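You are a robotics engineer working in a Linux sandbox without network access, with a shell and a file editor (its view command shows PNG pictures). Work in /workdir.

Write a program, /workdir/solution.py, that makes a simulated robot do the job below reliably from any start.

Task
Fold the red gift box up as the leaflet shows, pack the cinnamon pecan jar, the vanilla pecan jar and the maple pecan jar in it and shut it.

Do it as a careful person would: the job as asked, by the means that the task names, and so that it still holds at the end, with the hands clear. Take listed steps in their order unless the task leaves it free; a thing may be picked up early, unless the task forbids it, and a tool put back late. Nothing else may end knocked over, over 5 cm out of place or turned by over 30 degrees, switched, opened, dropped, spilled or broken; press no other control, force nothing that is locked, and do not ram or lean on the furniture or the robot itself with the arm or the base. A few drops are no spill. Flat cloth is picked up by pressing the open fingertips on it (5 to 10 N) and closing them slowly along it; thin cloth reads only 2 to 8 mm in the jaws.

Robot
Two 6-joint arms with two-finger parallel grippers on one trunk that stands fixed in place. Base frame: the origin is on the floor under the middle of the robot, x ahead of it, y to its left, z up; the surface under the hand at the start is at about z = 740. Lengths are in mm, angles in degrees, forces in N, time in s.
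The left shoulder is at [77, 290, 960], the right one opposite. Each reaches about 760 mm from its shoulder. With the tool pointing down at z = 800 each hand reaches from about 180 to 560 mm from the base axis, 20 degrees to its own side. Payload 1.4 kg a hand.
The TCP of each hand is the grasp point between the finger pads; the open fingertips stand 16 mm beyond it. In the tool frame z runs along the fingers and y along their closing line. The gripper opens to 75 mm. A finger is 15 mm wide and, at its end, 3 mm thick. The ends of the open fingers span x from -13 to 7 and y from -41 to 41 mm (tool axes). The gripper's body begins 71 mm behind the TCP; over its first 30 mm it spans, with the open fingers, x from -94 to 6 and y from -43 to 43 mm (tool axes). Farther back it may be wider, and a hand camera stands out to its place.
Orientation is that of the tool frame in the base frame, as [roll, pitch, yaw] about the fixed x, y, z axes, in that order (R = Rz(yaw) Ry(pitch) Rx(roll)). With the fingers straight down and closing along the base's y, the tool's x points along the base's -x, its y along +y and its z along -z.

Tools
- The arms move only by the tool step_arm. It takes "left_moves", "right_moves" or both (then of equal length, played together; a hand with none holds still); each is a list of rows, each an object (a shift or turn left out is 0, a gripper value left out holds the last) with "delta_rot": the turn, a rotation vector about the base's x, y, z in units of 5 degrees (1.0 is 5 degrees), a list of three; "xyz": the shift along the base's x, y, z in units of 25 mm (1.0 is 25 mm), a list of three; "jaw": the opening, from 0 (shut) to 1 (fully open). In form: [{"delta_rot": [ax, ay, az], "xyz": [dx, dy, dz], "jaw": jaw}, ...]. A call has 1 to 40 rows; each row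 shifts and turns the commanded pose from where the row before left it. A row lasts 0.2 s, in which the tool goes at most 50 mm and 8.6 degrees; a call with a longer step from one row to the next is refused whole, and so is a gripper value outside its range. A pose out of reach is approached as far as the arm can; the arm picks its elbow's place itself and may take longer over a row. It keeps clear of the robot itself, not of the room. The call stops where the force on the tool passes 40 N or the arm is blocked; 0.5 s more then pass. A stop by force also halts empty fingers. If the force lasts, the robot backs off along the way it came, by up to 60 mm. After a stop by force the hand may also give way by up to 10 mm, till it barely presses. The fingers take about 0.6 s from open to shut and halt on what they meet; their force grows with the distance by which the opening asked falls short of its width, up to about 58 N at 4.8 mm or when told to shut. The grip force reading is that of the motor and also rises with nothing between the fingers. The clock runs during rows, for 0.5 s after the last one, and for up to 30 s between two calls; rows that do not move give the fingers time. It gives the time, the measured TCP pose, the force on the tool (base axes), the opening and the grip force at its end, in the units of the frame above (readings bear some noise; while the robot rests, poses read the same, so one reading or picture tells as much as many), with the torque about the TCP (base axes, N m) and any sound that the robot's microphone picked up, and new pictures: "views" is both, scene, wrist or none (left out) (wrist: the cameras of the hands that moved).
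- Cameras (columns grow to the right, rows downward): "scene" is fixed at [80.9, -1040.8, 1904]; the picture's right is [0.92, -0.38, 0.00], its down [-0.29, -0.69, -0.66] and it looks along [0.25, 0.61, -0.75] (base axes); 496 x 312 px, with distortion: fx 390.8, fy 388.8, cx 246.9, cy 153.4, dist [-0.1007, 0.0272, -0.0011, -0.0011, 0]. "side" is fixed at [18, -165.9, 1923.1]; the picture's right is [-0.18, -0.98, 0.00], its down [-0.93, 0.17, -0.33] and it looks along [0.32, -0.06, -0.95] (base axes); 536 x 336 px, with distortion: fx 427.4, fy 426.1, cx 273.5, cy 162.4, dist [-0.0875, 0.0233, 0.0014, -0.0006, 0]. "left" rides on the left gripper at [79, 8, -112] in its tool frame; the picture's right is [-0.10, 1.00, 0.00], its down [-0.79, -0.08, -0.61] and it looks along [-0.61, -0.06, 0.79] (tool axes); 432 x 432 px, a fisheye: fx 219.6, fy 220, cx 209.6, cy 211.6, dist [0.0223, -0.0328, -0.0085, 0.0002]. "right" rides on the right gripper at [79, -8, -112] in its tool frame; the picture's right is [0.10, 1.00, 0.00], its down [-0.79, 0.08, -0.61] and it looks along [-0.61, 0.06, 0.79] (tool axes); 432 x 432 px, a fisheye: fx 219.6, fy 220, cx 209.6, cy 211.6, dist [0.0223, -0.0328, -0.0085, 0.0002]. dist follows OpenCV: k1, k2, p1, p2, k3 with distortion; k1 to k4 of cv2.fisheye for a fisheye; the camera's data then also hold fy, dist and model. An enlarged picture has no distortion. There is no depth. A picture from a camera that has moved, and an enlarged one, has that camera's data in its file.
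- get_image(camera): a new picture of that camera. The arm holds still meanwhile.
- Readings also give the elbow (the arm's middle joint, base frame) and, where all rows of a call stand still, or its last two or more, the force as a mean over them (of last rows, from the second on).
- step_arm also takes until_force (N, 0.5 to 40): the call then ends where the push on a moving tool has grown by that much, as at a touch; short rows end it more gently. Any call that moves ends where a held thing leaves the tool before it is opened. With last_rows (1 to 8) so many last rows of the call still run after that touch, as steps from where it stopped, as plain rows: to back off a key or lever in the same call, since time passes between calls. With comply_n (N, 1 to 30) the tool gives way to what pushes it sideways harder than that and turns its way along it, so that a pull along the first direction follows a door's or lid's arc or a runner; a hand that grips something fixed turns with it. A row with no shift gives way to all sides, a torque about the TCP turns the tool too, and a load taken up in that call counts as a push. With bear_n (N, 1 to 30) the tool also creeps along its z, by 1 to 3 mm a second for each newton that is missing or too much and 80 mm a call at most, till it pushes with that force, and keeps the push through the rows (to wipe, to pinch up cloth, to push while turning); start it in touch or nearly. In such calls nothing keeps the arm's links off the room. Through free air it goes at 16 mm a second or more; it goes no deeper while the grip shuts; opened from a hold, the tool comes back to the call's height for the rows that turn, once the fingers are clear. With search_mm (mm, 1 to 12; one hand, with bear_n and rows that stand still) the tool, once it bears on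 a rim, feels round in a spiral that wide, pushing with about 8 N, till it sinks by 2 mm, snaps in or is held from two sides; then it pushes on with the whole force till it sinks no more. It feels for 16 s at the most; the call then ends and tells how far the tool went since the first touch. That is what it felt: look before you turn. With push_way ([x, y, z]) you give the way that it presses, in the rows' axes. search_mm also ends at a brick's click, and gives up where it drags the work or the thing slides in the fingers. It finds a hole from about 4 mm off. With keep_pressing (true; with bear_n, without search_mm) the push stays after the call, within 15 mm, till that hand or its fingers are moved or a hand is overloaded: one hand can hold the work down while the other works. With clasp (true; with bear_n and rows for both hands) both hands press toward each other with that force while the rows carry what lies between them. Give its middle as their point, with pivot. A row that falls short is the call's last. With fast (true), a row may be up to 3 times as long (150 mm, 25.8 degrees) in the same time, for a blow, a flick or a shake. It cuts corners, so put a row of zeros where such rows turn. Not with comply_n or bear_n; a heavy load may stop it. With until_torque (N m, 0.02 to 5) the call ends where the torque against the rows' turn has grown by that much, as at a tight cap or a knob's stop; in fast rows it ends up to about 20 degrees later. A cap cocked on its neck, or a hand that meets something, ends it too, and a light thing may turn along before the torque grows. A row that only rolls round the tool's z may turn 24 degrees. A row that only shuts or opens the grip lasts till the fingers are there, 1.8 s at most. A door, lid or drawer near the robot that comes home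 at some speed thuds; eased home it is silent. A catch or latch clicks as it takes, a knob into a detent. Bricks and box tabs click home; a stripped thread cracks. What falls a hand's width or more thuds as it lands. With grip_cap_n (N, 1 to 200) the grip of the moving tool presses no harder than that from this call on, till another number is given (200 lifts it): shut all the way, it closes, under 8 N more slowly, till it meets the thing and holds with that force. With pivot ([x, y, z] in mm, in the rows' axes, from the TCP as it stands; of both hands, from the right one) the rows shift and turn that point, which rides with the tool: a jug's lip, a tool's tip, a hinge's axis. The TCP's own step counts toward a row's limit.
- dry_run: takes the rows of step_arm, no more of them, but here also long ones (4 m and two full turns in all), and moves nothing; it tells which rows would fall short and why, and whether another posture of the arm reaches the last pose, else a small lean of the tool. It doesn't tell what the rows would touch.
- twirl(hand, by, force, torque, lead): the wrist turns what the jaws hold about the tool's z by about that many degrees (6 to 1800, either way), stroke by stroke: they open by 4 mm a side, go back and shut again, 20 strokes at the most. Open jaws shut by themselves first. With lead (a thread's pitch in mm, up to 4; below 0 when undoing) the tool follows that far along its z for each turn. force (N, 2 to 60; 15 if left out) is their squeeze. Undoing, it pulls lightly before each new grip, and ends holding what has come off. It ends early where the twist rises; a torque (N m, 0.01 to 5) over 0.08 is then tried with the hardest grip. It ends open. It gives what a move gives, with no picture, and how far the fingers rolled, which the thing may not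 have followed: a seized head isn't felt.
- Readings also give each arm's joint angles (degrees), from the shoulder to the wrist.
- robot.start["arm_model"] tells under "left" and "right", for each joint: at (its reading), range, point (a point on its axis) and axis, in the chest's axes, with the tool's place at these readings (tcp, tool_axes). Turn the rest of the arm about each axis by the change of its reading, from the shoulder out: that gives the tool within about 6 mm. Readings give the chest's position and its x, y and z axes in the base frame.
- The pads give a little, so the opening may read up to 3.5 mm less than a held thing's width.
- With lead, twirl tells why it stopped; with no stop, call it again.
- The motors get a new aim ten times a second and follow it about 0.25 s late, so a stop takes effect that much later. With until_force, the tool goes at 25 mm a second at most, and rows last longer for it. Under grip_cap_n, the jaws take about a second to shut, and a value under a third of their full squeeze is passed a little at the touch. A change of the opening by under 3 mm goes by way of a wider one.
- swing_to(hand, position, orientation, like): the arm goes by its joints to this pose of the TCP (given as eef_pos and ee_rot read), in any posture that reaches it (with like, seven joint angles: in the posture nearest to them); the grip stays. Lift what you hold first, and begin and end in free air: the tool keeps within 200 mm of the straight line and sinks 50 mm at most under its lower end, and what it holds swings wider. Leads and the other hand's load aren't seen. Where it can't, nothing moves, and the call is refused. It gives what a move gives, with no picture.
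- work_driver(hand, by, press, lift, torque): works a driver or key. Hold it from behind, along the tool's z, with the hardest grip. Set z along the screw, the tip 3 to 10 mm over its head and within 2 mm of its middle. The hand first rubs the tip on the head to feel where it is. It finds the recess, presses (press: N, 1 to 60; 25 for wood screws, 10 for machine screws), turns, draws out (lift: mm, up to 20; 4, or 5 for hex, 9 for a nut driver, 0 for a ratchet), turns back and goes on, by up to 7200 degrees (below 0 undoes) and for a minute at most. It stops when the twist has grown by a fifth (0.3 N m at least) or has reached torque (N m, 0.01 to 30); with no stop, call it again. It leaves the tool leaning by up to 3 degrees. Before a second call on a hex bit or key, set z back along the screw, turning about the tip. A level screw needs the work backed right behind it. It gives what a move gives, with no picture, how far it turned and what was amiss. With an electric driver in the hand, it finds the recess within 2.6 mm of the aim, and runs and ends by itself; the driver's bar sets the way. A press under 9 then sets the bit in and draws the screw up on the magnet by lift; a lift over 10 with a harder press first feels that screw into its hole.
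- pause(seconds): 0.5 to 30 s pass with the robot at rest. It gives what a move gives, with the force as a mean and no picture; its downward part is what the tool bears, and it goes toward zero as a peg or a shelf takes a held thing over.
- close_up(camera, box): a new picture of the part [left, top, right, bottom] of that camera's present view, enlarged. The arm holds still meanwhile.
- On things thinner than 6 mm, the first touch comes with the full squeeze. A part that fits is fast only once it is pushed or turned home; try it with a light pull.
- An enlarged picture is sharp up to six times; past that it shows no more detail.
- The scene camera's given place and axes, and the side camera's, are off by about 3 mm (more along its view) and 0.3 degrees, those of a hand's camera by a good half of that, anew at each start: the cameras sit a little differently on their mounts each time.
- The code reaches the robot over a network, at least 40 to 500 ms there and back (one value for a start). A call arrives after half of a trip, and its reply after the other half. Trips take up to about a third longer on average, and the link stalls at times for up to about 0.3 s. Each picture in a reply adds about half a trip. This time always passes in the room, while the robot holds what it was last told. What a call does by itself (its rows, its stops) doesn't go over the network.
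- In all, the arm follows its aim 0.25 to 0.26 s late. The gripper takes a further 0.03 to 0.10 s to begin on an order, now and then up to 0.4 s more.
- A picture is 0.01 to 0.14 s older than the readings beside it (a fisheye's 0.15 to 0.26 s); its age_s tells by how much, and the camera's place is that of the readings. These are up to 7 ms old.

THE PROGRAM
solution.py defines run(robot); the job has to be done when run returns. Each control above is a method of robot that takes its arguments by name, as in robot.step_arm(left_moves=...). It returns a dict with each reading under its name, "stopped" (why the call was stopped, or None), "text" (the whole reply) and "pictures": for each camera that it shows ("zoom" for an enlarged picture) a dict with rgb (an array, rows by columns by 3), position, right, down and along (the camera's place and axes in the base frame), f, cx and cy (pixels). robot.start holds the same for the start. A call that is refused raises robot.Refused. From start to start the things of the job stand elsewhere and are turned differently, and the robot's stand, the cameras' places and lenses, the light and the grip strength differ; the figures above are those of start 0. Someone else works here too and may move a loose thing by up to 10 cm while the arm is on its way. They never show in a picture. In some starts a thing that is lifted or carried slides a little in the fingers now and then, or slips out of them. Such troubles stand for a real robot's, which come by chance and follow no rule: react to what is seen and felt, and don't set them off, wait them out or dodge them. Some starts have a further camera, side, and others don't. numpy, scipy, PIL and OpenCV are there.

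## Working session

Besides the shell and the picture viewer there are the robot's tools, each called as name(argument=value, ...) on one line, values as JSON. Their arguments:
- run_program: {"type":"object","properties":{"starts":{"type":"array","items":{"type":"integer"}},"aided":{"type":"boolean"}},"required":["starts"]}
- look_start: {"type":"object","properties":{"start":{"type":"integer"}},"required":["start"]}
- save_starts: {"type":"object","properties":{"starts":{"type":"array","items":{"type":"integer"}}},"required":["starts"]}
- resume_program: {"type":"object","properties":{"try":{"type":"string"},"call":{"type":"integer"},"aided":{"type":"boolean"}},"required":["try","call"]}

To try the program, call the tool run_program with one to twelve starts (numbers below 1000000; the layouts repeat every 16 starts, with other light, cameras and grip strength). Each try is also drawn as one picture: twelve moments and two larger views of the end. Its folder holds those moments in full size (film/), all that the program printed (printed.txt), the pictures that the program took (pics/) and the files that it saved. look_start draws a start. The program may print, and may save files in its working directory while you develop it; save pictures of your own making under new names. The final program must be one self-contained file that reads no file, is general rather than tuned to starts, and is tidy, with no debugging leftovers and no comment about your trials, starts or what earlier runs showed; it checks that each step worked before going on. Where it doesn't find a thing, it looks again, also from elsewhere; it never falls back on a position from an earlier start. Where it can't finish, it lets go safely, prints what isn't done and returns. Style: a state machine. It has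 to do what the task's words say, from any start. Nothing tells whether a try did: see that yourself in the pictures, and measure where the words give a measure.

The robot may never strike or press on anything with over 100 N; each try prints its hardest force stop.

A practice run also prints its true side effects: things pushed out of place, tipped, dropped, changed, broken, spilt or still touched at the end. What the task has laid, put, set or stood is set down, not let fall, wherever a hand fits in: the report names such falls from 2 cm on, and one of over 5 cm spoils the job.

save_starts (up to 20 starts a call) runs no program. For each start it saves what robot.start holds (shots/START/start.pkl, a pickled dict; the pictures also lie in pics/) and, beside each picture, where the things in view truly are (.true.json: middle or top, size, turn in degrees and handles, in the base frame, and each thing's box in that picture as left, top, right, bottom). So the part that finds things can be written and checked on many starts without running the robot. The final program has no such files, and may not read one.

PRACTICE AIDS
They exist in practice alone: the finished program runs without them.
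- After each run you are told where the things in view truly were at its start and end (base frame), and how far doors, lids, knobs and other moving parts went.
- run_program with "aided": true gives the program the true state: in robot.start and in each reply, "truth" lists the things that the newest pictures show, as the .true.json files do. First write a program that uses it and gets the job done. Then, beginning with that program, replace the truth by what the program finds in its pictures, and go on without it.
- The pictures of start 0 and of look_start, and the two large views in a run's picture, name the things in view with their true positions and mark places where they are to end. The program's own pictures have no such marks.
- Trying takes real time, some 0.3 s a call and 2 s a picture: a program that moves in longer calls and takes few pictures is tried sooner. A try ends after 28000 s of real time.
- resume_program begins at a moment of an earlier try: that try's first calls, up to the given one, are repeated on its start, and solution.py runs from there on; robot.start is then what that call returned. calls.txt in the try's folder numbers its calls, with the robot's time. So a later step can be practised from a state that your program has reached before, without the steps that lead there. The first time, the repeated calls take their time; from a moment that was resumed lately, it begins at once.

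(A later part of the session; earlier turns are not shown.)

```bash
cd /workdir && sed -n 1,470p solution.py
```

```text
"""Folds the red gift box from its flat blank, packs the three pecan jars in it and shuts it.

The hand cameras match a model of the folding blank to the box's outline. That gives the box's
place, the angle of each crease and the true place of each hand. Card springs back, so every
crease is bent well past the angle at which it is to stay. Units: mm, degrees, N.
"""
import contextlib
import copy
import itertools
import re
from collections import Counter, namedtuple

import cv2
import numpy as np
from scipy.optimize import minimize


# ---------------------------------------------------------------- geometry

def vec(*values):
    return np.array(values, float)


UP = vec(0, 0, 1)
ZERO = vec(0, 0, 0)
DOWN = np.diag([-1.0, 1.0, -1.0])
TABLE = 740.0


def rotation(turn):
    """The matrix of a rotation vector."""
    return cv2.Rodrigues(np.radians(np.asarray(turn, float)))[0]


def turn_of(matrix):
    """The rotation vector of a matrix."""
    axis = vec(matrix[2, 1] - matrix[1, 2], matrix[0, 2] - matrix[2, 0], matrix[1, 0] - matrix[0, 1])
    size = np.linalg.norm(axis) + 1e-12
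    return axis / size * np.degrees(np.arctan2(size, np.trace(matrix) - 1))


def rx(angle):
    return rotation((angle, 0, 0))


def ry(angle):
    return rotation((0, angle, 0))


def rz(angle):
    return rotation((0, 0, angle))


def cos_sin(angle):
    return np.cos(np.radians(angle)), np.sin(np.radians(angle))


def unit(v):
    return v / (np.linalg.norm(v, axis=-1, keepdims=True) + 1e-12)


def wrap(angle):
    return (angle + 180) % 360 - 180


def arc(*angles, step=7.5):
    """Angles that lead through the given ones in small steps."""
    return [a for start, end in zip(angles, angles[1:])
            for a in np.linspace(start, end, int(abs(end - start) / step) + 2)[1:]]


class Arm:
    """The kinematics of one arm."""
    JOINTS = [0, 1, 3, 4, 5, 6]
    ELBOW, LEAST_BEND = 2, 33

    def __init__(self, model, chest):
        self.home = np.array(model['at'])[self.JOINTS]
        self.range = np.array(model['range'])[self.JOINTS]
        self.points = np.array(model['point'])[self.JOINTS] + chest
        self.axes = unit(np.array(model['axis'], float)[self.JOINTS])
        self.tcp = np.array(model['tcp']) + chest
        u, _, vt = np.linalg.svd(np.array(model['tool_axes']).T)
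        self.tool = u @ vt

    def forward(self, joints):
        """The tool's place and axes, and a point and the direction of each joint's axis."""
        turn, shift, points, axes = np.eye(3), ZERO, [], []
        for point, axis, angle in zip(self.points, self.axes, joints - self.home):
            points.append(turn @ point + shift)
            axes.append(turn @ axis)
            turn = turn @ rotation(axis * angle)
            shift = points[-1] - turn @ point
        return turn @ self.tcp + shift, turn @ self.tool, np.array(points), np.array(axes)

    def inverse(self, position, tool, joints, offsets=0):
        """Joint angles near the given ones for a pose, and by how much they miss it."""
        for _ in range(60):
            place, now, points, axes = self.forward(joints)
            error = np.r_[position - place, 200 * np.radians(turn_of(tool @ now.T))]
            if np.linalg.norm(error) < 0.05:
                break
            jacobian = np.vstack([np.cross(axes, place - points).T, 200 * axes.T])
            damping = (30 + 200 * np.linalg.norm(error)) * np.eye(6)
            step = np.degrees(np.linalg.solve(jacobian.T @ jacobian + damping, jacobian.T @ error))
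            step *= min(1, 20 / (np.abs(step).max() + 1e-9))
            joints = np.clip(joints + step, self.range[:, 0] + offsets, self.range[:, 1] + offsets)
        return joints, np.linalg.norm(error)

    def slack(self, joints):
        """How far the joints are from their limits, and the elbow from being stretched."""
        return min(np.abs(self.range - joints[:, None]).min(), joints[self.ELBOW] - self.LEAST_BEND)


# ---------------------------------------------------------------- the box

# Blank coordinates: the origin is the middle of the base, x runs toward the lid, y to the left.
Panel = namedtuple('Panel', 'parent hinge outward outline')
HALF_CARD = 1.5


def make_panels():
    def mirrored(half):
        return half + [(x, -y) for x, y in half[::-1]]

    panels = {
        'base': Panel(None, None, None, mirrored([(-56.5, 103.2), (56.5, 103.2)])),
        'front': Panel('base', (-56.5, 0), (-1, 0), mirrored(
            [(-56.5, 100.7), (-121.7, 100.7), (-121.7, 11), (-116.2, 9.5), (-112.2, 5.5), (-110.7, 0.5)])),
        'back': Panel('base', (56.5, 0), (1, 0), mirrored([(56.5, 100.7), (121.7, 100.7)])),
        'lid': Panel('back', (121.7, 0), (1, 0), mirrored([(121.7, 92.5), (231.6, 92.5)])),
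        'flap': Panel('lid', (231.6, 0), (1, 0), mirrored(
            [(231.6, 87.7), (266, 87.7), (275.2, 85.9), (283, 80.7), (288.2, 72.9), (290, 63.7)])),
    }
    ear = [(60, 100), (60, 148), (64, 152), (103.5, 152), (118, 127), (119.5, 100)]
    wing = [(124.5, 92), (125.5, 103), (129, 113), (135, 123), (144, 132), (171, 148), (205, 148), (224.5, 92)]
    outer = [(-56.5, 103.2), (-58, 109), (-58, 168.6), (58, 168.6), (58, 109), (56.5, 103.2)]
    for tag, side in (('L', 1), ('R', -1)):
        for name, parent, crease, outline in (
                ('outer', 'base', 103.2, outer),
                ('top', 'outer' + tag, 168.2, [(-53.7, 168.2), (-53.7, 175.1), (53.7, 175.1), (53.7, 168.2)]),
                ('inner', 'top' + tag, 175.1, [(-53.7, 175.1), (-51, 238.2), (51, 238.2), (53.7, 175.1)]),
                ('front_ear', 'front', 100, [(-x, y) for x, y in ear]),
                ('back_ear', 'back', 100, ear),
                ('wing', 'lid', 92, wing)):
            panels[name + tag] = Panel(parent, (0, side * crease), (0, side), [(x, side * y) for x, y in outline])
    return panels


PANELS = make_panels()
CREASES = list(PANELS)[1:]


def both(**angles):
    """The same angles for the left and the right crease of each name."""
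    return {name + tag: angle for name, angle in angles.items() for tag in 'LR'}


def rest_angle(bent):
    """The angle to which a crease springs back from that bend."""
    return 0.58 * (bent - 13)


def crease_moment(width, angle):
    """The moment in N mm that bends a fresh crease of that width to that angle."""
    return 0.02 * width * min(angle, 5.7 + 0.43 * angle)


def frames(angles):
    """Each panel's turn and shift from blank coordinates to box coordinates (z = 0 on the table)."""
    result = {'base': (np.eye(3), HALF_CARD * UP)}
    for name in CREASES:
        panel = PANELS[name]
        turn, shift = result[panel.parent]
        hinge = vec(*panel.hinge, 0)
        fold = rotation(vec(panel.outward[1], -panel.outward[0], 0) * angles.get(name, 0))
        result[name] = turn @ fold, shift + turn @ (hinge - fold @ hinge)
    return result


def panel_point(name, point, **angles):
    """A point of a panel in box coordinates, with the creases at those angles."""
    turn, shift = frames(angles)[name]
    return turn @ vec(*point) + shift


class Place:
    """A place and heading on the table."""

    def __init__(self, x, y, yaw):
        self.x, self.y, self.yaw = x, y, yaw
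        self.pose = vec(x, y, yaw)
        self.axes = rz(yaw)
        self.origin = vec(x, y, TABLE)

    def world(self, points):
        return np.asarray(points, float) @ self.axes.T + self.origin

    def local(self, points):
        return (np.asarray(points, float) - self.origin) @ self.axes


class Box(Place):
    """Where the box lies and how far each crease is folded."""

    def __init__(self, x, y, yaw, angles=None):
        super().__init__(x, y, yaw)
        self.angles = {**dict.fromkeys(CREASES, 0.0), **(angles or {})}

    def __getitem__(self, crease):
        return self.angles[crease]

    def least(self, name):
        return min(self[name + 'L'], self[name + 'R'])

    def moved(self, pose):
        return Box(*pose, self.angles)

    def folded(self, angles):
        return Box(*self.pose, {**self.angles, **angles})

    def panel_poses(self):
        turns, shifts = zip(*frames(self.angles).values())
        return self.axes @ np.array(turns), self.world(shifts)


def on_panels(poses, panels, points):
    """Blank points, each of its own panel, in the base frame."""
    return np.einsum('nij,nj->ni', poses[0][panels], points) + poses[1][panels]


def sample_outlines(gap=5.0):
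    """Points round every panel, with the panel's number and the outward normal."""
    numbers, points, normals = [], [], []
    for number, panel in enumerate(PANELS.values()):
        corners = np.array(panel.outline, float)
        sense = np.sign(cv2.contourArea(corners.astype('f4'), True))
        for start, end in zip(corners, np.roll(corners, -1, 0)):
            count = int(round(np.linalg.norm(end - start) / gap))
            along = unit(end - start)
            for share in (np.arange(count) + 0.5) / max(count, 1):
                numbers.append(number)
                points.append([*(start + share * (end - start)), 0])
                normals.append([sense * along[1], -sense * along[0], 0])
    return np.array(numbers), np.array(points), np.array(normals)


def draw_panels():
    masks = np.zeros((len(PANELS), 900, 1000), np.uint8)
    for mask, panel in zip(masks, PANELS.values()):
        cv2.fillPoly(mask, [np.round((np.array(panel.outline) + MASK_ORIGIN)[:, ::-1] * 2).astype('i4')], 1)
    return masks.astype(bool)


EDGE_PANEL, EDGE_POINT, EDGE_NORMAL = sample_outlines()
EDGE_SPLITS = np.flatnonzero(np.diff(EDGE_PANEL)) + 1
MASK_ORIGIN = vec(140, 250)
PANEL_MASKS = draw_panels()


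def meets_card(box, eye, rays):
    """Which of the rays from the eye meet a panel."""
    met = np.zeros(len(rays), bool)
    for mask, turn, shift in zip(PANEL_MASKS, *box.panel_poses()):
        start, ways = (eye - shift) @ turn, rays @ turn
        reach = (np.sign(start[2]) * HALF_CARD - start[2]) / (ways[:, 2] + 1e-12)
        spots = (start[:2] + reach[:, None] * ways[:, :2] + MASK_ORIGIN) * 2
        rows, columns = np.clip(np.round(spots), 0, np.array(mask.shape) - 1).astype(int).T
        met |= (reach > 0) & mask[rows, columns]
    return met


# ---------------------------------------------------------------- seeing the box

def sample(image, pixels):
    return cv2.remap(image, pixels[..., 0].astype('f4'), pixels[..., 1].astype('f4'), cv2.INTER_LINEAR)


class View:
    """A picture with its camera, and which of its pixels show red card or the bare table."""

    def __init__(self, picture):
        self.rgb = np.asarray(picture['rgb']).astype('f4')
        self.position = vec(*picture['position'])
        u, _, vt = np.linalg.svd(np.array([picture['right'], picture['down'], picture['along']], float).T)
        self.axes = u @ vt
        self.focal = vec(picture['f'], picture.get('fy', picture['f']))
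        self.centre = vec(picture['cx'], picture['cy'])
        self.fisheye = picture.get('model') == 'fisheye'
        self.distortion = vec(*picture.get('dist', np.zeros(5)))

        red, green, blue = cv2.split(self.rgb)
        light = red + green + blue + 30
        self.excess = red - 2 * green + blue
        self.redness = self.excess / light
        tint = cv2.blur(np.dstack([self.redness, (red - blue) / light]), (3, 3))
        greenish = (tint[..., 0] < -0.03) & (light > 270)
        table_tint = np.median(tint[greenish], 0) if greenish.any() else vec(-0.1, 0)
        self.card = (tint[..., 0] > 0.17) & (light > 70)
        self.lit = light > 230
        self.table = (np.abs(tint - table_tint + (0.015, 0)) < (0.045, 0.07)).all(-1) & self.lit
        self.table_pallor = np.median(self.rgb[self.table].min(1)) if self.table.any() else 120

    def to_pixels(self, rays):
        """Where rays, given in the camera's axes, fall in the picture."""
        k = self.distortion
        if self.fisheye:
            radius = np.hypot(rays[..., 0], rays[..., 1]) + 1e-9
            angle = np.minimum(np.arctan2(radius, rays[..., 2]), 1.35)
            bent = angle * np.polyval([*k[::-1], 1], angle ** 2)
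            return rays[..., :2] * (bent / radius)[..., None] * self.focal + self.centre
        depth = np.maximum(rays[..., 2], 1e-3)
        x, y = rays[..., 0] / depth, rays[..., 1] / depth
        square = np.minimum(x * x + y * y, 2.5)
        gain = np.polyval([k[4], k[1], k[0], 1], square)
        return np.stack([x * gain + 2 * k[2] * x * y + k[3] * (square + 2 * x * x),
                         y * gain + 2 * k[3] * x * y + k[2] * (square + 2 * y * y)], -1) * self.focal + self.centre

    def project(self, points):
        return self.to_pixels((np.asarray(points, float) - self.position) @ self.axes)

    def rays(self, pixels):
        """The pixels' lines of sight in the base frame."""
        def ray(plane):
            if not self.fisheye:
                return unit(np.c_[plane, np.ones(len(plane))])
            angle = np.linalg.norm(plane, axis=1, keepdims=True)
            return np.c_[unit(plane) * np.sin(angle), np.cos(angle)]

        plane = (pixels - self.centre) / self.focal
        for _ in range(8):
            plane = plane + (pixels - self.to_pixels(ray(plane))) / self.focal
        return ray(plane) @ self.axes.T

    def displaced(self, shift, turn):
        view = copy.copy(self)
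        view.position, view.axes = self.position + shift, rotation(turn) @ self.axes
        return view

    def silhouette(self, outline):
        """The half-size mask of the panels with these outline points."""
        mask = np.zeros(self.card[::2, ::2].shape, np.uint8)
        for polygon in np.split(np.round(self.project(outline) * 8).astype('i4'), EDGE_SPLITS):
            cv2.fillPoly(mask, [polygon], 1, shift=4)
        return mask.astype(bool)


def outline_of(box):
    return on_panels(box.panel_poses(), EDGE_PANEL, EDGE_POINT)


def overlap(views, box):
    """How well the box covers the red in the views and leaves the table bare: 1 at best."""
    outline, score = outline_of(box), 0.0
    for view in views:
        mask, card, table = view.silhouette(outline), view.card[::2, ::2], view.table[::2, ::2]
        score += (np.count_nonzero(mask & card) - np.count_nonzero(mask & table)) / (np.count_nonzero(card) + 50)
    return score / len(views)


def rough_place(views, box, reach, tries=60):
    """Shifts and turns the box to where it best covers the red; reach is the first step's size."""
    simplex = box.pose + np.vstack([ZERO, np.diag([reach, reach, reach / 3])])
    best = minimize(lambda pose: -overlap(views, box.moved(pose)), box.pose, method='Nelder-Mead',
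                    options={'initial_simplex': simplex, 'maxfev': tries, 'xatol': 0.7, 'fatol': 1})
    return box.moved((best.x[0], best.x[1], wrap(best.x[2])))


def rough_angles(views, box, creases):
    """Tries each of these creases over its whole range, with a slight preference for where it is."""
    expected = box
    for name in list(creases) * 2:
        trials = [box.folded({name: angle}) for angle in expected[name] + np.arange(-132, 133, 6) if -45 < angle < 125]
        box = max(trials, key=lambda trial: overlap(views, trial) - 2e-4 * min(abs(trial[name] - expected[name]), 30))
    return box


def search_box(views, box):
    """Looks for the box all over the middle of the table, at any heading."""
    middle = box.local(outline_of(box)).mean(0)
    starts = [box.moved((*(vec(x, y, 0) - rz(yaw) @ middle)[:2], yaw))
              for x in (340, 420, 500) for y in range(-240, 241, 80) for yaw in range(-180, 180, 30)]
    starts.sort(key=lambda start: -overlap(views, start))
    by_heading = {start.yaw: start for start in starts[::-1]}
    best = max((rough_place(views, start, 35, 45) for start in by_heading.values()), key=lambda b: overlap(views, b))
    return rough_place(views, best, 12)


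def align_view(view, box):
    """The view moved so that the box it shows lies roughly where the box is."""
    seen = rough_place([view], box, 20)
    return view.displaced(box.world(seen.local(view.position)) - view.position, wrap(box.yaw - seen.yaw) * UP)


def match_outline(view, box, radius):
    """Points of the box's outline, each with the edge of the red that lies within radius pixels of it."""
    poses = box.panel_poses()
    facing = np.sign(((view.position - poses[1]) * poses[0][:, :, 2]).sum(1))
    points = EDGE_POINT + np.outer(facing[EDGE_PANEL], HALF_CARD * UP)
    places = on_panels(poses, EDGE_PANEL, points)
    pixels = view.project(places)
    along = view.project(on_panels(poses, EDGE_PANEL, points + np.cross(EDGE_NORMAL, UP))) - pixels
    outward = view.project(on_panels(poses, EDGE_PANEL, points + EDGE_NORMAL)) - pixels
    normals = unit(along[:, ::-1] * (1, -1))
    normals *= np.sign((outward * normals).sum(1))[:, None]

    shown = (pixels > 4).all(1) & (pixels < np.array(view.card.shape[::-1]) - 5).all(1)
    shown &= (places - view.position) @ view.axes[:, 2] > 20
    if view.fisheye:
        shown &= np.linalg.norm(pixels - view.centre, axis=1) < 0.98 * view.focal[0]
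    kept = np.flatnonzero(shown)
    for beyond in (1.5, 4):
        kept = kept[~meets_card(box, view.position, view.rays(pixels[kept] + beyond * normals[kept]))]
    pixels, normals = pixels[kept], normals[kept]
    if not len(kept):
        return kept, points[kept], pixels, normals

    steps = np.arange(-radius - 2.5, radius + 2.51, 0.5)
    lines = pixels[:, None] + steps[None, :, None] * normals[:, None]
    excess, redness, green = (sample(image, lines) for image in (view.excess, view.redness, view.rgb[..., 1]))
    is_edge = (redness[:, :-10] > 0.17) & (redness[:, 10:] < 0.08)
    is_edge &= green[:, 10:] > np.maximum(1.2 * green[:, :-10], 70)
    strength = redness[:, 3:-7] - redness[:, 7:-3] - 0.002 * np.abs(steps[5:-5])
    rows, first = np.arange(len(kept)), np.argmax(np.where(is_edge, strength, -9), 1)
    drops = np.maximum(-np.diff(excess[rows[:, None], first[:, None] + np.arange(11)]), 0) ** 2 + 1e-6
    offsets = steps[first] + drops @ (np.arange(10) * 0.5 + 0.25) / drops.sum(1)
    found = is_edge[rows, first]
    return EDGE_PANEL[kept[found]], points[kept[found]], (pixels + normals * offsets[:, None])[found], normals[found]


Fit = namedtuple('Fit', 'box views covariances hits')


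def fit_outline(views, box, box_spread, view_spreads, radii=(12, 8, 5, 3, 3)):
    """Refines the box and the cameras' places from the outline.

    box_spread is how far x, y, yaw and each crease may be off, view_spreads the same as
    (mm, degrees) for each camera. hits counts the outline points that agree in each view.
    """
    size = 3 + len(CREASES)
    prior = np.r_[box.pose, [box[name] for name in CREASES], np.zeros(6 * len(views))]
    spread = np.r_[box_spread, np.repeat(np.ravel(view_spreads), 3)]
    free = np.flatnonzero(spread)

    def unpack(state):
        return (Box(*state[:3], dict(zip(CREASES, state[3:size]))),
                [view.displaced(*change) for view, change in zip(views, state[size:].reshape(-1, 2, 3))])

    def misses(state, matches):
        trial, cameras = unpack(state)
        poses = trial.panel_poses()
        return [((camera.project(on_panels(poses, panels, points)) - edges) * normals).sum(1)
                for camera, (panels, points, edges, normals) in zip(cameras, matches)]

    state = prior.copy()
    for radius in radii:
        trial, cameras = unpack(state)
        matches = [match_outline(camera, trial, radius) for camera in cameras]
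        miss = np.concatenate(misses(state, matches))
        jacobian = np.stack([(np.concatenate(misses(state + 0.01 * change, matches)) - miss) / 0.01
                             for change in np.eye(len(state))[free]], 1)
        step = np.zeros(len(free))
        for scale in radius / (1 + 0.7 * np.arange(8)):
            weights = (3 / radius) ** 2 / (1 + ((miss + jacobian @ step) / scale) ** 2)
            normal = jacobian.T @ (jacobian * weights[:, None]) + np.diag(spread[free] ** -2.0)
            step = np.linalg.solve(normal, -jacobian.T @ (weights * miss) - (state - prior)[free] / spread[free] ** 2)
        state[free] += step
    covariance = np.zeros((len(state), len(state)))
    covariance[np.ix_(free, free)] = np.linalg.inv(normal)
    return Fit(*unpack(state), [covariance[k:k + 6, k:k + 6] for k in range(size, len(state), 6)],
```

```bash
cd /workdir && grep -n "while " solution.py; sed -n 470,1060p solution.py
```

```text
1467:    """Bends the tuck flap over with the left hand while the right one holds the box."""
1749:        """Locks that hand's side while the other hand holds the box."""
1881:        while self.state != 'done' and self.visits[self.state] < self.STATES[self.state][1]:
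    return Fit(*unpack(state), [covariance[k:k + 6, k:k + 6] for k in range(size, len(state), 6)],
               [int((np.abs(miss) < 1.5).sum()) for miss in misses(state, matches)])


def spreads(box, slide, loose=()):
    """How far the box's place and each crease may be off what is believed of them."""
    return np.r_[slide, slide, slide / 3, [12 if name in loose else 1.5 if box[name] else 0 for name in CREASES]]


# ---------------------------------------------------------------- seeing the jars and the table

JARS = ('cinnamon', 'vanilla', 'maple')
JAR_RADIUS, JAR_HEIGHT, LID_HEIGHT, LABEL_RADIUS = 24, 43, 11, 18
WAYS = np.array([cos_sin(angle) for angle in range(0, 360, 24)])
Lid = namedtuple('Lid', 'jar spot score')


def grid(low, high, cell, height):
    """Points that cover a rectangle at a height over the table."""
    x, y = np.meshgrid(np.arange(low[0], high[0], cell), np.arange(low[1], high[1], cell), indexing='ij')
    return np.stack([x, y, np.full(x.shape, TABLE + height)], -1).astype(float)


def name_lid(view, middle, hidden):
    """The jar whose lid the view shows at that point, by the colour round its pale label, or None."""
    def ring(image, radius):
        return sample(image, view.project(middle + radius * np.c_[WAYS, np.zeros(len(WAYS))])[None])[0]

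    label, rim = ring(view.rgb, LABEL_RADIUS - 3.5), ring(view.rgb, JAR_RADIUS - 3)
    paper = np.median(label, 0)
    even = np.sort(label.min(1))[hidden + 1] > 0.78 * paper.min()
    filled = np.sort(ring(view.rgb, 8)[:, 1])[9] > 0.8 * paper[1]
    standing = ring((view.table | view.card).astype('f4'), JAR_RADIUS + 9).mean() > 0.25
    if not (even and filled and standing and paper.min() > max(0.62 * paper.max(), 0.7 * view.table_pallor)):
        return None
    red, green, blue = np.median(rim, 0) / paper
    if red < 0.85 * green:
        return 'maple'
    if blue < 0.82 * green:
        return 'cinnamon' if green > 0.5 else None
    white = green > 0.75 and (ring(view.table.astype('f4'), 12).mean() < 0.5 or shows_nuts(view, middle))
    return 'vanilla' if white else None


def shows_nuts(view, middle):
    """Whether there is brown under the lid at that point."""
    flank = middle + 16 * unit((view.position - middle) * (1, 1, 0))
    red, green, blue = sample(view.rgb, view.project([flank - np.outer((22, 27, 32), UP)]))[0].T
    return bool(((green < 135) & (red > 1.05 * green) & (red < 1.9 * green)).any())


def find_lids(view, low=(130, -640), high=(800, 640), height=JAR_HEIGHT, cell=2.0, hidden=2):
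    """The jar lids within a rectangle: pale discs in a yellow, white or green rim, hidden in so many ways at most."""
    def ring(image, radius):
        return np.array([np.roll(image, tuple(np.round(-way * radius / cell).astype(int)), (0, 1)) for way in WAYS])

    def steps(image, radius, depth):
        """How much the image falls off, in each way, at the edge of a disc of that radius and depth."""
        top, skirt = (cv2.blur(sample(image, view.project(points - drop * UP)), (2, 2)) for drop in (0, depth))
        inner = np.maximum(ring(top, radius - 3.5), ring(top, radius - 2))
        return inner - np.where(near_side, ring(skirt, radius + 3), ring(top, radius + 3))

    lids, points = [], grid(low, high, cell, height)
    to_camera = unit(view.position - points)
    near_side = np.einsum('wk,xyk->wxy', WAYS, to_camera[..., :2]) > 0
    levels = np.log(view.rgb + 40)
    pallor, warmth = levels.min(-1), 2.2 * np.minimum(levels[..., 0] - levels[..., 1], 0.1)
    rim_steps = sum(np.maximum(steps(image, JAR_RADIUS, LID_HEIGHT), 0) for image in (pallor, warmth))
    for plain, falls in ((False, steps(pallor, LABEL_RADIUS, 0)), (True, rim_steps)):
        contrast = np.sort(falls, 0)[hidden] * (to_camera[..., 2] > 0.45)
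        count, labels = cv2.connectedComponents((contrast > 0.07).astype(np.uint8))
        for label in range(1, count):
            weights = contrast[labels == label]
            middle = np.average(points[labels == label], 0, weights ** 2) - vec(cell, cell, 0) / 2
            jar = name_lid(view, middle, hidden)
            if jar and len(weights) > 2 and (jar == 'vanilla') == plain:
                lids.append(Lid(jar, middle[:2], weights.max() * (1 if shows_nuts(view, middle) else 0.4)))
    return lids


def covers_card(views, middle):
    """Whether, in one of the views, something the size of a lid hides the card at that point."""
    disc = np.concatenate([middle + radius * np.c_[WAYS, np.zeros(len(WAYS))] for radius in (6, 13)])
    return min(sample(view.card.astype('f4'), view.project(disc)[None]).mean() for view in views) < 0.35


def find_jars(views):
    """For each jar that the views show, the spot on which they agree best."""
    lids = [lid for view in views for lid in find_lids(view) if lid.score > 0.06]
    spots = {}
    for jar in ('maple', 'cinnamon', 'vanilla'):
        own = [lid for lid in lids
               if lid.jar == jar and all(np.linalg.norm(lid.spot - spot) > 35 for spot in spots.values())]
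        groups = [[other for other in own if np.linalg.norm(other.spot - lid.spot) < 25] for lid in own]
        if groups:
            best = max(groups, key=lambda group: sum(lid.score ** 2 for lid in group))
            spots[jar] = np.average([lid.spot for lid in best], 0, [lid.score ** 2 for lid in best])
    return spots


class TableMap:
    """The table top and the things on it, other than the blank and the jars."""
    LOW, HIGH, CELL = vec(100, -700), vec(860, 700), 4

    def __init__(self, views, box, jars):
        points = grid(self.LOW, self.HIGH, self.CELL, 0)
        self.spots = points[..., :2]
        votes = sum(sample((view.table - 0.3 * view.lit).astype('f4'), view.project(points))
                    * unit(points - view.position)[..., 2] ** 2 for view in views)
        bare = cv2.medianBlur((votes > 0.05).astype(np.uint8), 5)
        blank = np.zeros_like(bare)
        for polygon in np.split(self.cells(outline_of(box)[:, :2])[:, ::-1].astype('i4'), EDGE_SPLITS):
            cv2.fillPoly(blank, [polygon], 1)
        blank = cv2.dilate(blank, np.ones((5, 5), np.uint8))
        _, parts = cv2.connectedComponents(cv2.morphologyEx(bare | blank, cv2.MORPH_OPEN, np.ones((5, 5), np.uint8)))
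        joined = parts == parts[tuple(self.cells(box.pose[:2]))]
        top = cv2.fillConvexPoly(np.zeros_like(bare), cv2.convexHull(cv2.findNonZero(bare * joined)), 1)
        self.inland = self.distances(top)
        things = (self.inland > 12) & (bare == 0) & (blank == 0)
        for spot in jars.values():
            things &= np.linalg.norm(self.spots - spot, axis=-1) > JAR_RADIUS + 16
        things = cv2.morphologyEx(things.astype(np.uint8), cv2.MORPH_OPEN, np.ones((6, 6), np.uint8))
        self.free = self.distances(1 - things)
        self.front = self.spots[top.sum(1) > 0.6 * top.sum(1).max(), 0, 0].min()

    def distances(self, mask):
        return cv2.distanceTransform(mask, cv2.DIST_L2, 5).clip(max=1000) * self.CELL

    def cells(self, spots):
        return np.clip(np.round((spots - self.LOW) / self.CELL), 0, np.array(self.spots.shape[:2]) - 1).astype(int)

    def clearance(self, spots, jars=()):
        """How far each spot is from the nearest thing, counting jars at the given spots."""
        cells = self.cells(spots)
        return np.min([self.free[cells[..., 0], cells[..., 1]]]
                      + [np.linalg.norm(spots - jar, axis=-1) - JAR_RADIUS for jar in jars], 0)


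# ---------------------------------------------------------------- moving the hands

class Trouble(Exception):
    """A step cannot go on as planned."""


Goal = namedtuple('Goal', 'position axes jaw push')
TIP, PALM_EDGE = (0, 0, 16), (6, 0, -71)


def goal(place, hand, point, out=0, back=0, spin=0, jaw=0, on=TIP, push=ZERO):
    """Puts the tool's point `on` at a point of the place; all is mirrored for the right hand.

    The hand leans out to its own side and back toward the robot, and spins about its fingers.
    """
    mirror = vec(1, hand.side, 1)
    axes = place.axes @ rx(-hand.side * out) @ ry(-back) @ rz(hand.side * spin) @ DOWN
    return Goal(place.world(mirror * point) - axes @ (mirror * on), axes, jaw, place.axes @ (mirror * push))


FINGER_OUTLINE = np.array([(-30, 0.4, -11), (-10, 0.4, 12), (6.5, -0.1, 15.5), (6.5, 2.9, 15.5), (6.5, 8.4, -12)])


def find_mount(view, position, axes, opening):
    """How far a hand's camera sits off its given place, in its own axes, by where it sees the open fingers."""
    steps = np.linspace(-1, 1, 37)
    shifts = np.stack(np.meshgrid(5 * steps, 4 * steps, 8 * steps), -1).reshape(len(steps), -1, 3)
    light, contrast = cv2.GaussianBlur(view.rgb.max(-1), (0, 0), 0.8), 0
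    for side in (1, -1):
        outline = (FINGER_OUTLINE + (0, opening / 2, 0)) * (1, side, 1)
        corners = (position + outline @ axes.T - view.position) @ view.axes
        for start, end in zip(corners, corners[1:]):
            outward = side * unit(view.to_pixels(end) - view.to_pixels(start))[::-1] * (1, -1)
            for point in np.linspace(start, end, 7)[1:-1]:
                pixels = view.to_pixels(point - shifts)
                contrast = contrast + sample(light, pixels + outward) - sample(light, pixels - outward)
    return shifts.reshape(-1, 3)[contrast.argmax()]


class Hand:
    """One arm: where it reads, where it truly is and where it was last sent.

    The readings' error is modelled as six joint offsets, a shift and the sag of two wrist joints.
    The nudge is what the last look showed beyond that model.
    """
    ERROR_MEAN = np.r_[np.zeros(9), 1, 1.5]
    ERROR_SPREAD = vec(1.5, 1.5, 1.5, 4, 4, 4, 15, 15, 15, 1.5, 1.5)
    JOINT_STIFFNESS = vec(250, 350, 330, 13, 12.5, 10) * 1000

    def __init__(self, name, start):
        self.name, self.tag, self.side = name, name[0].upper(), 1 if name == 'left' else -1
        self.arm = Arm(start['arm_model'][name], start['chest position'])
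        self.foot = self.arm.points[0, :2]
        self.errors, self.nudge = np.zeros(11), ZERO
        self.information = np.diag(self.ERROR_SPREAD ** -2.0)
        self.evidence = self.information @ self.ERROR_MEAN
        self.update(start)
        self.mount = find_mount(View(start['pictures'][name]), *self.reading, self.opening)
        self.command, self.bias = self.reading, np.zeros(6)
        self.goal = Goal(*self.pose(), self.opening, ZERO)

    def update(self, reply):
        roll, pitch, yaw = reply[self.name + '_ee_rot']
        self.reading = vec(*reply[self.name + '_eef_pos']), rz(yaw) @ ry(pitch) @ rx(roll)
        self.joints = vec(*reply[self.name + '_joint angles'])[Arm.JOINTS]
        self.force = vec(*reply[self.name + '_force'])
        self.opening = reply[self.name + '_opening']

    def wrist_load(self, joints):
        place, axes, points, ways = self.arm.forward(joints)
        weight_at = place + axes @ vec(-44, 0, -130)
        return 0.0069 * (ways[3:5] * np.cross(weight_at - points[3:5], -UP)).sum(1)

    def offsets(self, joints):
        return self.errors[:6] + np.r_[0, 0, 0, self.errors[9:] * self.wrist_load(joints), 0]

    def pose(self):
        """The tool's true place and axes."""
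        joints = self.arm.inverse(*self.reading, self.joints)[0]
        read, true = self.arm.forward(joints), self.arm.forward(joints + self.offsets(joints))
        position = self.reading[0] + true[0] - read[0] + self.errors[6:9] + self.nudge
        return position, true[1] @ read[1].T @ self.reading[1]

    def view(self, picture):
        """A picture of this hand's camera, from where the camera truly is."""
        view, (position, axes) = View(picture), self.pose()
        turn = axes @ self.reading[1].T
        lens = position + turn @ (view.position + view.axes @ self.mount - self.reading[0])
        return view.displaced(lens - view.position, turn_of(turn))

    def learn(self, believed, found, covariance):
        """Takes in that the camera stood at `found` rather than at `believed`."""
        position, turn = self.pose()[0], turn_of(found.axes @ believed.axes.T)
        seen = found.position + rotation(turn) @ (position - believed.position)
        place, _, points, ways = self.arm.forward(self.joints + self.offsets(self.joints))
        by_joint = np.vstack([np.radians(np.cross(ways, place - points).T), ways.T])
        slopes = np.c_[by_joint, np.eye(6)[:, :3], by_joint[:, 3:5] * self.wrist_load(self.joints)]
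        weighted = slopes.T @ np.linalg.inv(np.diag(vec(1, 1, 1, 0.25, 0.25, 0.25) ** 2) + covariance)
        self.information += weighted @ slopes
        self.evidence += weighted @ (np.r_[seen - position + self.nudge, turn] + slopes @ self.errors)
        self.errors = np.linalg.solve(self.information, self.evidence)
        self.nudge = self.nudge + seen - self.pose()[0]

    def encode(self, target):
        """A goal as numbers that can be blended: place, lean, spin, opening and push."""
        lean = unit(np.cross(UP, -target.axes[:, 2])) * np.degrees(np.arccos(np.clip(-target.axes[2, 2], -1, 1)))
        upright = rotation(-lean) @ target.axes @ DOWN
        spin = wrap(np.degrees(np.arctan2(upright[1, 0], upright[0, 0])) + 40 * self.side) - 40 * self.side
        return np.r_[target.position, lean[:2], spin, target.jaw, target.push]

    def advance(self, code, joints):
        """Makes the encoded goal this hand's; gives the command's shift and turn, and the joints there."""
        self.goal = Goal(code[:3], rotation((*code[3:5], 0)) @ rz(code[5]) @ DOWN, code[6], code[7:])
        offsets, position = self.offsets(joints), self.goal.position - self.errors[6:9] - self.nudge
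        joints, miss = self.arm.inverse(position, self.goal.axes, joints + offsets, offsets)
        joints = joints - self.offsets(joints)
        place, axes, points, ways = self.arm.forward(joints)
        give = np.cross(ways, place + axes @ TIP - points) @ self.goal.push / self.JOINT_STIFFNESS
        place, axes = self.arm.forward(joints + np.degrees(give))[:2]
        before, self.command = self.command, (place + self.bias[:3], rotation(self.bias[3:]) @ axes)
        return self.command[0] - before[0], turn_of(self.command[1] @ before[1].T), joints, miss

    def take_back(self, shift, turn):
        """Takes a part of the command back that the arm did not carry out."""
        self.command = self.command[0] - shift, rotation(-turn) @ self.command[1]

    def fall_short(self, distance, angle):
        (position, axes), self.bias = self.command, np.zeros(6)
        self.take_back(distance * unit(position - self.reading[0]), angle * unit(turn_of(axes @ self.reading[1].T)))


Row = namedtuple('Row', 'moves goals')
SHORTFALL = re.compile(r'(left|right) hand out of reach.*?short by ([\d.]+) mm and ([\d.]+) degrees')
< truncated lines 275-300 >
...              *changes[hand], joints[hand], miss = hand.advance(code, joints[hand])
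                    if miss > 12:
                        for each in paths:
                            each.goal, each.command = before[each]
                        raise Trouble(f'the {hand.name} hand cannot reach')
                parts = 1 + int(max(max(np.linalg.norm(shift) / 49, np.linalg.norm(twist) / 8.5)
                                    for shift, twist in changes.values()))
                moves = {hand: {'xyz': (shift / 25 / parts).tolist(), 'delta_rot': (twist / 5 / parts).tolist(),
                                'jaw': float(np.clip(hand.goal.jaw / 75, 0, 1))}
                         for hand, (shift, twist) in changes.items()}
                rows += [Row(moves, {hand: hand.goal for hand in paths})] * parts
        return rows

    def reaches(self, hand, path):
        """Whether the hand can go along the path without meeting the robot."""
        double = copy.copy(hand)
        try:
            moves = [row.moves[double] for row in self.plan({double: path}, 200, 45)]
            return 'short by' not in self.robot.dry_run(**{hand.name + '_moves': moves})['text']
        except (Trouble, self.robot.Refused):
            return False

    def go(self, paths, step=35, turn=8, resumes=10, **options):
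        """Plays each hand's list of goals, the lists together.

        It goes on where a row fell only a little short, and where card sprang out of the fingers.
        """
        legs = max(len(path) for path in paths.values())
        paths = {hand: list(path) + [path[-1]] * (legs - len(path)) for hand, path in paths.items()}
        rows = self.plan(paths, step, turn)
        for first in range(0, len(rows), 40):
            moves = {hand.name + '_moves': [row.moves[hand] for row in rows[first:first + 40]] for hand in paths}
            reply = self.robot.step_arm(**moves, **options)
            self.take(reply)
            stopped, text = reply['stopped'], reply['text']
            if not stopped and 'out of reach' not in text:
                continue
            last = min(first + int(re.search(r'row (\d+)', text + ' row 1')[1]), len(rows)) - 1
            short = {name: vec(*amounts) for name, *amounts in SHORTFALL.findall(text)}
            for hand in paths:
                hand.goal = rows[last].goals[hand]
                for row in rows[:last:-1]:
                    hand.take_back(25 * vec(*row.moves[hand]['xyz']), 5 * vec(*row.moves[hand]['delta_rot']))
                if stopped:
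                    hand.command = hand.reading
                elif hand.name in short:
                    hand.fall_short(*short[hand.name])
            slight = short and all((amounts < (20, 12)).all() for amounts in short.values())
            if not resumes or not ('left the tool' in stopped if stopped else slight):
                for hand in paths:
                    hand.goal, hand.bias = Goal(*hand.pose(), hand.goal.jaw, ZERO), np.zeros(6)
                raise Trouble(stopped or 'a hand cannot reach')
            rest = rows[last + (not stopped):]
            if rest:
                self.go({hand: [row.goals[hand] for row in rest] for hand in paths}, step, turn, resumes - 1, **options)
            return

    def take(self, reply):
        for hand in self.hands:
            hand.update(reply)
        self.clicks += sum(line.count('click') for line in reply['text'].split('\n') if 'heard' in line)

    def settle(self, hands):
        """Takes up what the hands rest short of their goals."""
        for _ in range(3):
            paths = {}
            for hand in hands:
                position, axes = hand.pose()
                error = np.r_[hand.goal.position - position, turn_of(hand.goal.axes @ axes.T)]
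                if np.abs(error[:3]).max() > 1 or np.abs(error[3:]).max() > 1.5:
                    hand.bias = hand.bias + 0.9 * np.clip(error, -15, 15)
                    paths[hand] = [hand.goal]
            if not paths:
                break
            self.go(paths)

    def shift(self, hands, by=ZERO, jaw=None, push=None, **options):
        self.go({hand: [Goal(hand.goal.position + by, hand.goal.axes, hand.goal.jaw if jaw is None else jaw,
                             hand.goal.push if push is None else push)] for hand in hands}, **options)

    def travel(self, goals, height):
        """Goes up, over at a height that clears the work, and down."""
        def raised(target):
            lack = TABLE + height - (target.position + target.axes @ TIP)[2]
            return target._replace(position=target.position + max(lack, 0) * UP, push=ZERO)

        self.go({hand: [raised(hand.goal), raised(target), target] for hand, target in goals.items()})

    def land(self, hands, drop, force):
        """Sets the fingertips down by drop and presses with that force."""
        self.shift(hands, -drop * UP, step=6)
        self.shift(hands, push=-min(force, 16) * UP)
        for _ in range(6):
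            off = [hand for hand in hands if abs(force - hand.force[2]) > 2.5]
            if not off:
                break
            self.go({hand: [hand.goal._replace(
                position=hand.goal.position + UP * np.clip((hand.force[2] + hand.goal.push[2]) / 2.2, -4, 5),
                push=-force * UP)] for hand in off})

    def view(self, hand):
        return hand.view(self.robot.get_image(camera=hand.name)['pictures'][hand.name])

    def scene_view(self):
        return View(self.robot.get_image(camera='scene')['pictures']['scene'])

    def measure(self, hands, views, box, slide, loose=(), view_spread=(3, 1)):
        """Fits the box to the hands' views and corrects the hands by it. Gives None if it does not fit."""
        fit = fit_outline(views, box, spreads(box, slide, loose), [view_spread] * len(views))
        good = [hits > 30 and overlap([view], fit.box) > 0.55 for view, hits in zip(fit.views, fit.hits)]
        for k in np.flatnonzero(good):
            hands[k].learn(views[k], fit.views[k], fit.covariances[k])
        return fit.box if any(good) else None

    def aim(self, hands):
        """Brings the hands to their goals as their cameras show the box, which must not have moved."""
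        if self.measure(hands, [self.view(hand) for hand in hands], self.box, 0, view_spread=(5, 2)) is None:
            raise Trouble('the box is not where it was')
        self.shift(hands)
        self.settle(hands)

    def approach(self, goals, height):
        self.travel(goals, height)
        self.aim(list(goals))

    def glance(self, hands, expected):
        """Measures the named creases, and where the box lies, from where the hands are."""
        views = [self.view(hand) for hand in hands]
        box = self.measure(hands, views, rough_angles(views, self.box.folded(expected), expected), 3, expected)
        if box is None:
            raise Trouble('the box is not where it was')
        self.box = box

    def watch(self, expected=None):
        """Raises both hands beside the box and measures where it lies and the named creases."""
        expected = expected or {}
        stand = Place(np.clip(self.box.x, 340, 440), np.clip(self.box.y, -110, 110), 0)
        point, out = ((-10, 150, 285), 40) if self.box['back'] > 60 else ((-10, 165, 225), 25)
        self.travel({hand: goal(stand, hand, point, out, 12, -90, 75) for hand in self.hands}, 130)
        for hand in self.hands:
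            hand.nudge = ZERO
        views = [self.view(hand) for hand in self.hands]
        box = self.box.folded(expected)
        for search in (False, True):
            if search:
                box = search_box(views + [self.scene_view()], box)
            rough = rough_place(views, rough_angles(views, rough_place(views, box, 15), expected), 5)
            found = self.measure(self.hands, views, rough, 10, expected)
            if found is not None:
                self.box = found
                return views
        raise Trouble('the box is not to be seen')


# ---------------------------------------------------------------- folding

MIDDLE = Place(425, 0, 0)
BLANK_EDGE = EDGE_POINT[::3]


def ear_place(work):
    """The place, nearer than the work place, at which the hands reach the back ears."""
    return Place(np.interp(abs(work.y), (20, 65), (360, 335)), work.y, 0)


def choose_work_place(table):
    """Where to lay the blank: near the middle, on the table, and with room for the hands at its sides."""
    def cost(place):
        stands = (place, ear_place(place))
        blank = min(table.clearance(stand.world(BLANK_EDGE)[:, :2]).min() for stand in stands)
        hands = table.clearance(stands[1].world([(x, y, 0) for x in (0, 50) for y in (238, -238)])[:, :2]).min()
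        return place.y ** 2 + 20 * place.x + 100 * max(18 - blank, 0) ** 2 + 6 * max(70 - hands, 0) ** 2

    nearest = np.clip(table.front + 143, 400, 440)
    return min((Place(x, y, 0) for x in np.arange(nearest, 441, 10) for y in range(-130, 131, 5)), key=cost)


def plan_slide(table, box, target):
    """Poses that take the flat blank to the target past the things on the table."""
    span = target.pose - box.pose

    def route(shares, detour):
        via = box.pose + span * shares + vec(0, detour, 0)
        return np.r_[np.linspace(box.pose, via, 9), np.linspace(via, target.pose, 9)[1:]]

    def cost(poses):
        edges = np.array([Place(*pose).world(BLANK_EDGE)[:, :2] for pose in poses])
        length = np.linalg.norm(np.diff(edges, axis=0), axis=-1).mean(1).sum()
        near_robot = np.maximum(150 - edges[..., 0].min(1), 0).mean()
        return length + 2 * near_robot + np.sqrt((np.maximum(16 - table.clearance(edges), 0) ** 4).sum())

    return min((route(shares, detour) for shares in itertools.product((0.5, 0, 1), repeat=3)
                for detour in (0, -40, 40)), key=cost)


def slide_blank(rig, poses):
    """Draws the blank along the poses with two fingertips, as far as it turns by 45 degrees."""
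    poses = [pose for pose in poses if abs(pose[2] - poses[0][2]) <= 45]
    half_turn = (poses[-1][2] - poses[0][2]) / 2
    spread, out = (124, 0) if max(rig.box['outerL'], rig.box['outerR']) < 10 else (64, 8)
    paths = {}
    for hand in rig.hands:
        grip = vec(10, 0, 3) + rz(-rig.box.yaw - half_turn) @ vec(0, spread * hand.side, 0)
        spots = np.array([Place(*pose).world(grip) for pose in poses])
        leans = np.interp(np.linalg.norm(spots[:, :2] - hand.foot, axis=1), (475, 550), (0, 18))
        paths[hand] = [goal(Place(*spot[:2], 0), hand, 3 * UP, out + lean, 4 + lean)._replace(push=7 * way - 10 * UP)
                       for spot, lean, way in zip(spots, leans, unit(np.diff(spots, axis=0, prepend=spots[:1])))]
    rig.approach({hand: path[0]._replace(position=path[0].position + 15 * UP, push=ZERO)
                  for hand, path in paths.items()}, 110)
    rig.land(rig.hands, 15, 10)
    rig.go({hand: [target._replace(position=target.position + hand.goal.position - path[0].position) for target in path]
            for hand, path in paths.items()}, step=15)
    rig.shift(rig.hands, push=-10 * UP)
    rig.shift(rig.hands, 25 * UP, push=ZERO, step=10)
    rig.box = rig.box.moved(poses[-1])


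def check_grip(hands, what):
    if min(hand.opening for hand in hands) < 0.8:
        raise Trouble(f'the fingers missed the {what}')


class Hinge:
    """A crease that lies on the table and the panel on it, as one hand works on them."""

    def __init__(self, rig, hand, name, point, outward, length, width, aside=0):
        self.box, self.hand, self.name, self.length, self.width, self.aside = rig.box, hand, name, length, width, aside
        self.point, self.outward = vec(*point, HALF_CARD), vec(*outward, 0)
        self.angle = self.box[name]
        self.bite = min((length * cos_sin(self.angle)[1] - 7.5) / cos_sin(55)[1], 18)

    def along(self, angle):
        cos, sin = cos_sin(angle)
        return cos * self.outward + sin * UP

    def goal(self, offset, angle, jaw=0, across=0, push=ZERO):
        """The fingertips at an offset from the crease, the fingers in line with a panel at that angle.

        across picks a point between the fingertips, toward the inner one.
        """
        point = self.point + offset
        if self.outward[0]:
            return goal(self.box, self.hand, point, self.aside, 90 - angle, -90, jaw, (0, across, 16), push)
        way = self.outward[1]
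        return goal(self.box, self.hand, point, way * (90 - angle), self.aside, 0, jaw, (0, -way * across, 16), push)

    def held(self, angle, jaw=0, withdrawn=0):
        return self.goal((self.length - self.bite + withdrawn) * self.along(angle), angle, jaw)


def front_hinge(rig, aside):
    return Hinge(rig, rig.left if rig.box.y > 10 else rig.right, 'front', (-56.5, 40), (-1, 0), 65.2, 200, aside)


def ear_hinge(rig, hand, aside, crossed=False):
    """The back ear on that hand's side; crossed, the other hand works on it."""
    worker, way = (rig.other(hand), -1) if crossed else (hand, 1)
    return Hinge(rig, worker, 'back_ear' + hand.tag, (82, 100 * way), (0, way), 52, 60, aside)


def side_hinge(rig, hand):
    return Hinge(rig, hand, 'inner' + hand.tag, (0, 174), (0, 1), 64.2, 107)


def pry(rig, hinges, height):
    """Rocks flat panels up a little: one fingertip stands behind the crease, the other presses on the edge."""
    hands, length = [hinge.hand for hinge in hinges], hinges[0].length
    wide, tight = min(length + 11, 75), max(length - 12, 48.5)
    rig.approach({hinge.hand: hinge.goal(hinge.outward * length / 2 + 10 * UP, 87.5, wide) for hinge in hinges}, height)
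    above = {hand: hand.goal.position[2] for hand in hands}
    rig.land(hands, 10, 20)
    level = {hand: hand.goal.position[2] - above[hand] + 11.5 for hand in hands}

    def play(steps, lift=0, **options):
        rig.go({hinge.hand: [hinge.goal((level[hinge.hand] + lift) * UP - 4.5 * hinge.outward, angle, jaw,
                                        max(jaw, length + 3) / 2, -press * UP)
                             for angle, jaw, press in steps] for hinge in hinges}, **options)

    for low, top, press in ((87.5, 118, 20), (89, 120, 14), (89, 120, 12)):
        play([(low, wide, 0.7 * press)] * 2 + [(low, tight, press)] * 5, grip_cap_n=12)
        play([(angle, tight, press) for angle in (89, 91, 93, 96, top)], turn=4)
        play([(top, wide, 8)] * 2)
    play([(100, wide, 0)], lift=30, grip_cap_n=200)
    rig.glance(hands, {hinge.name: 14 for hinge in hinges})


def clamp(rig, hinges):
    """Takes slightly raised panels by their edges and brings them up to 55 degrees."""
    ready, shut, lift = {}, {}, {}
    for hinge in hinges:
        def bitten(angle):
            return hinge.length * hinge.along(angle) - hinge.bite * hinge.along(55)

        tip = bitten(hinge.angle) - HALF_CARD * UP
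        ready[hinge.hand] = hinge.goal(tip + hinge.outward * (5 + hinge.bite * cos_sin(55)[0]), 55, 30, -15)
```

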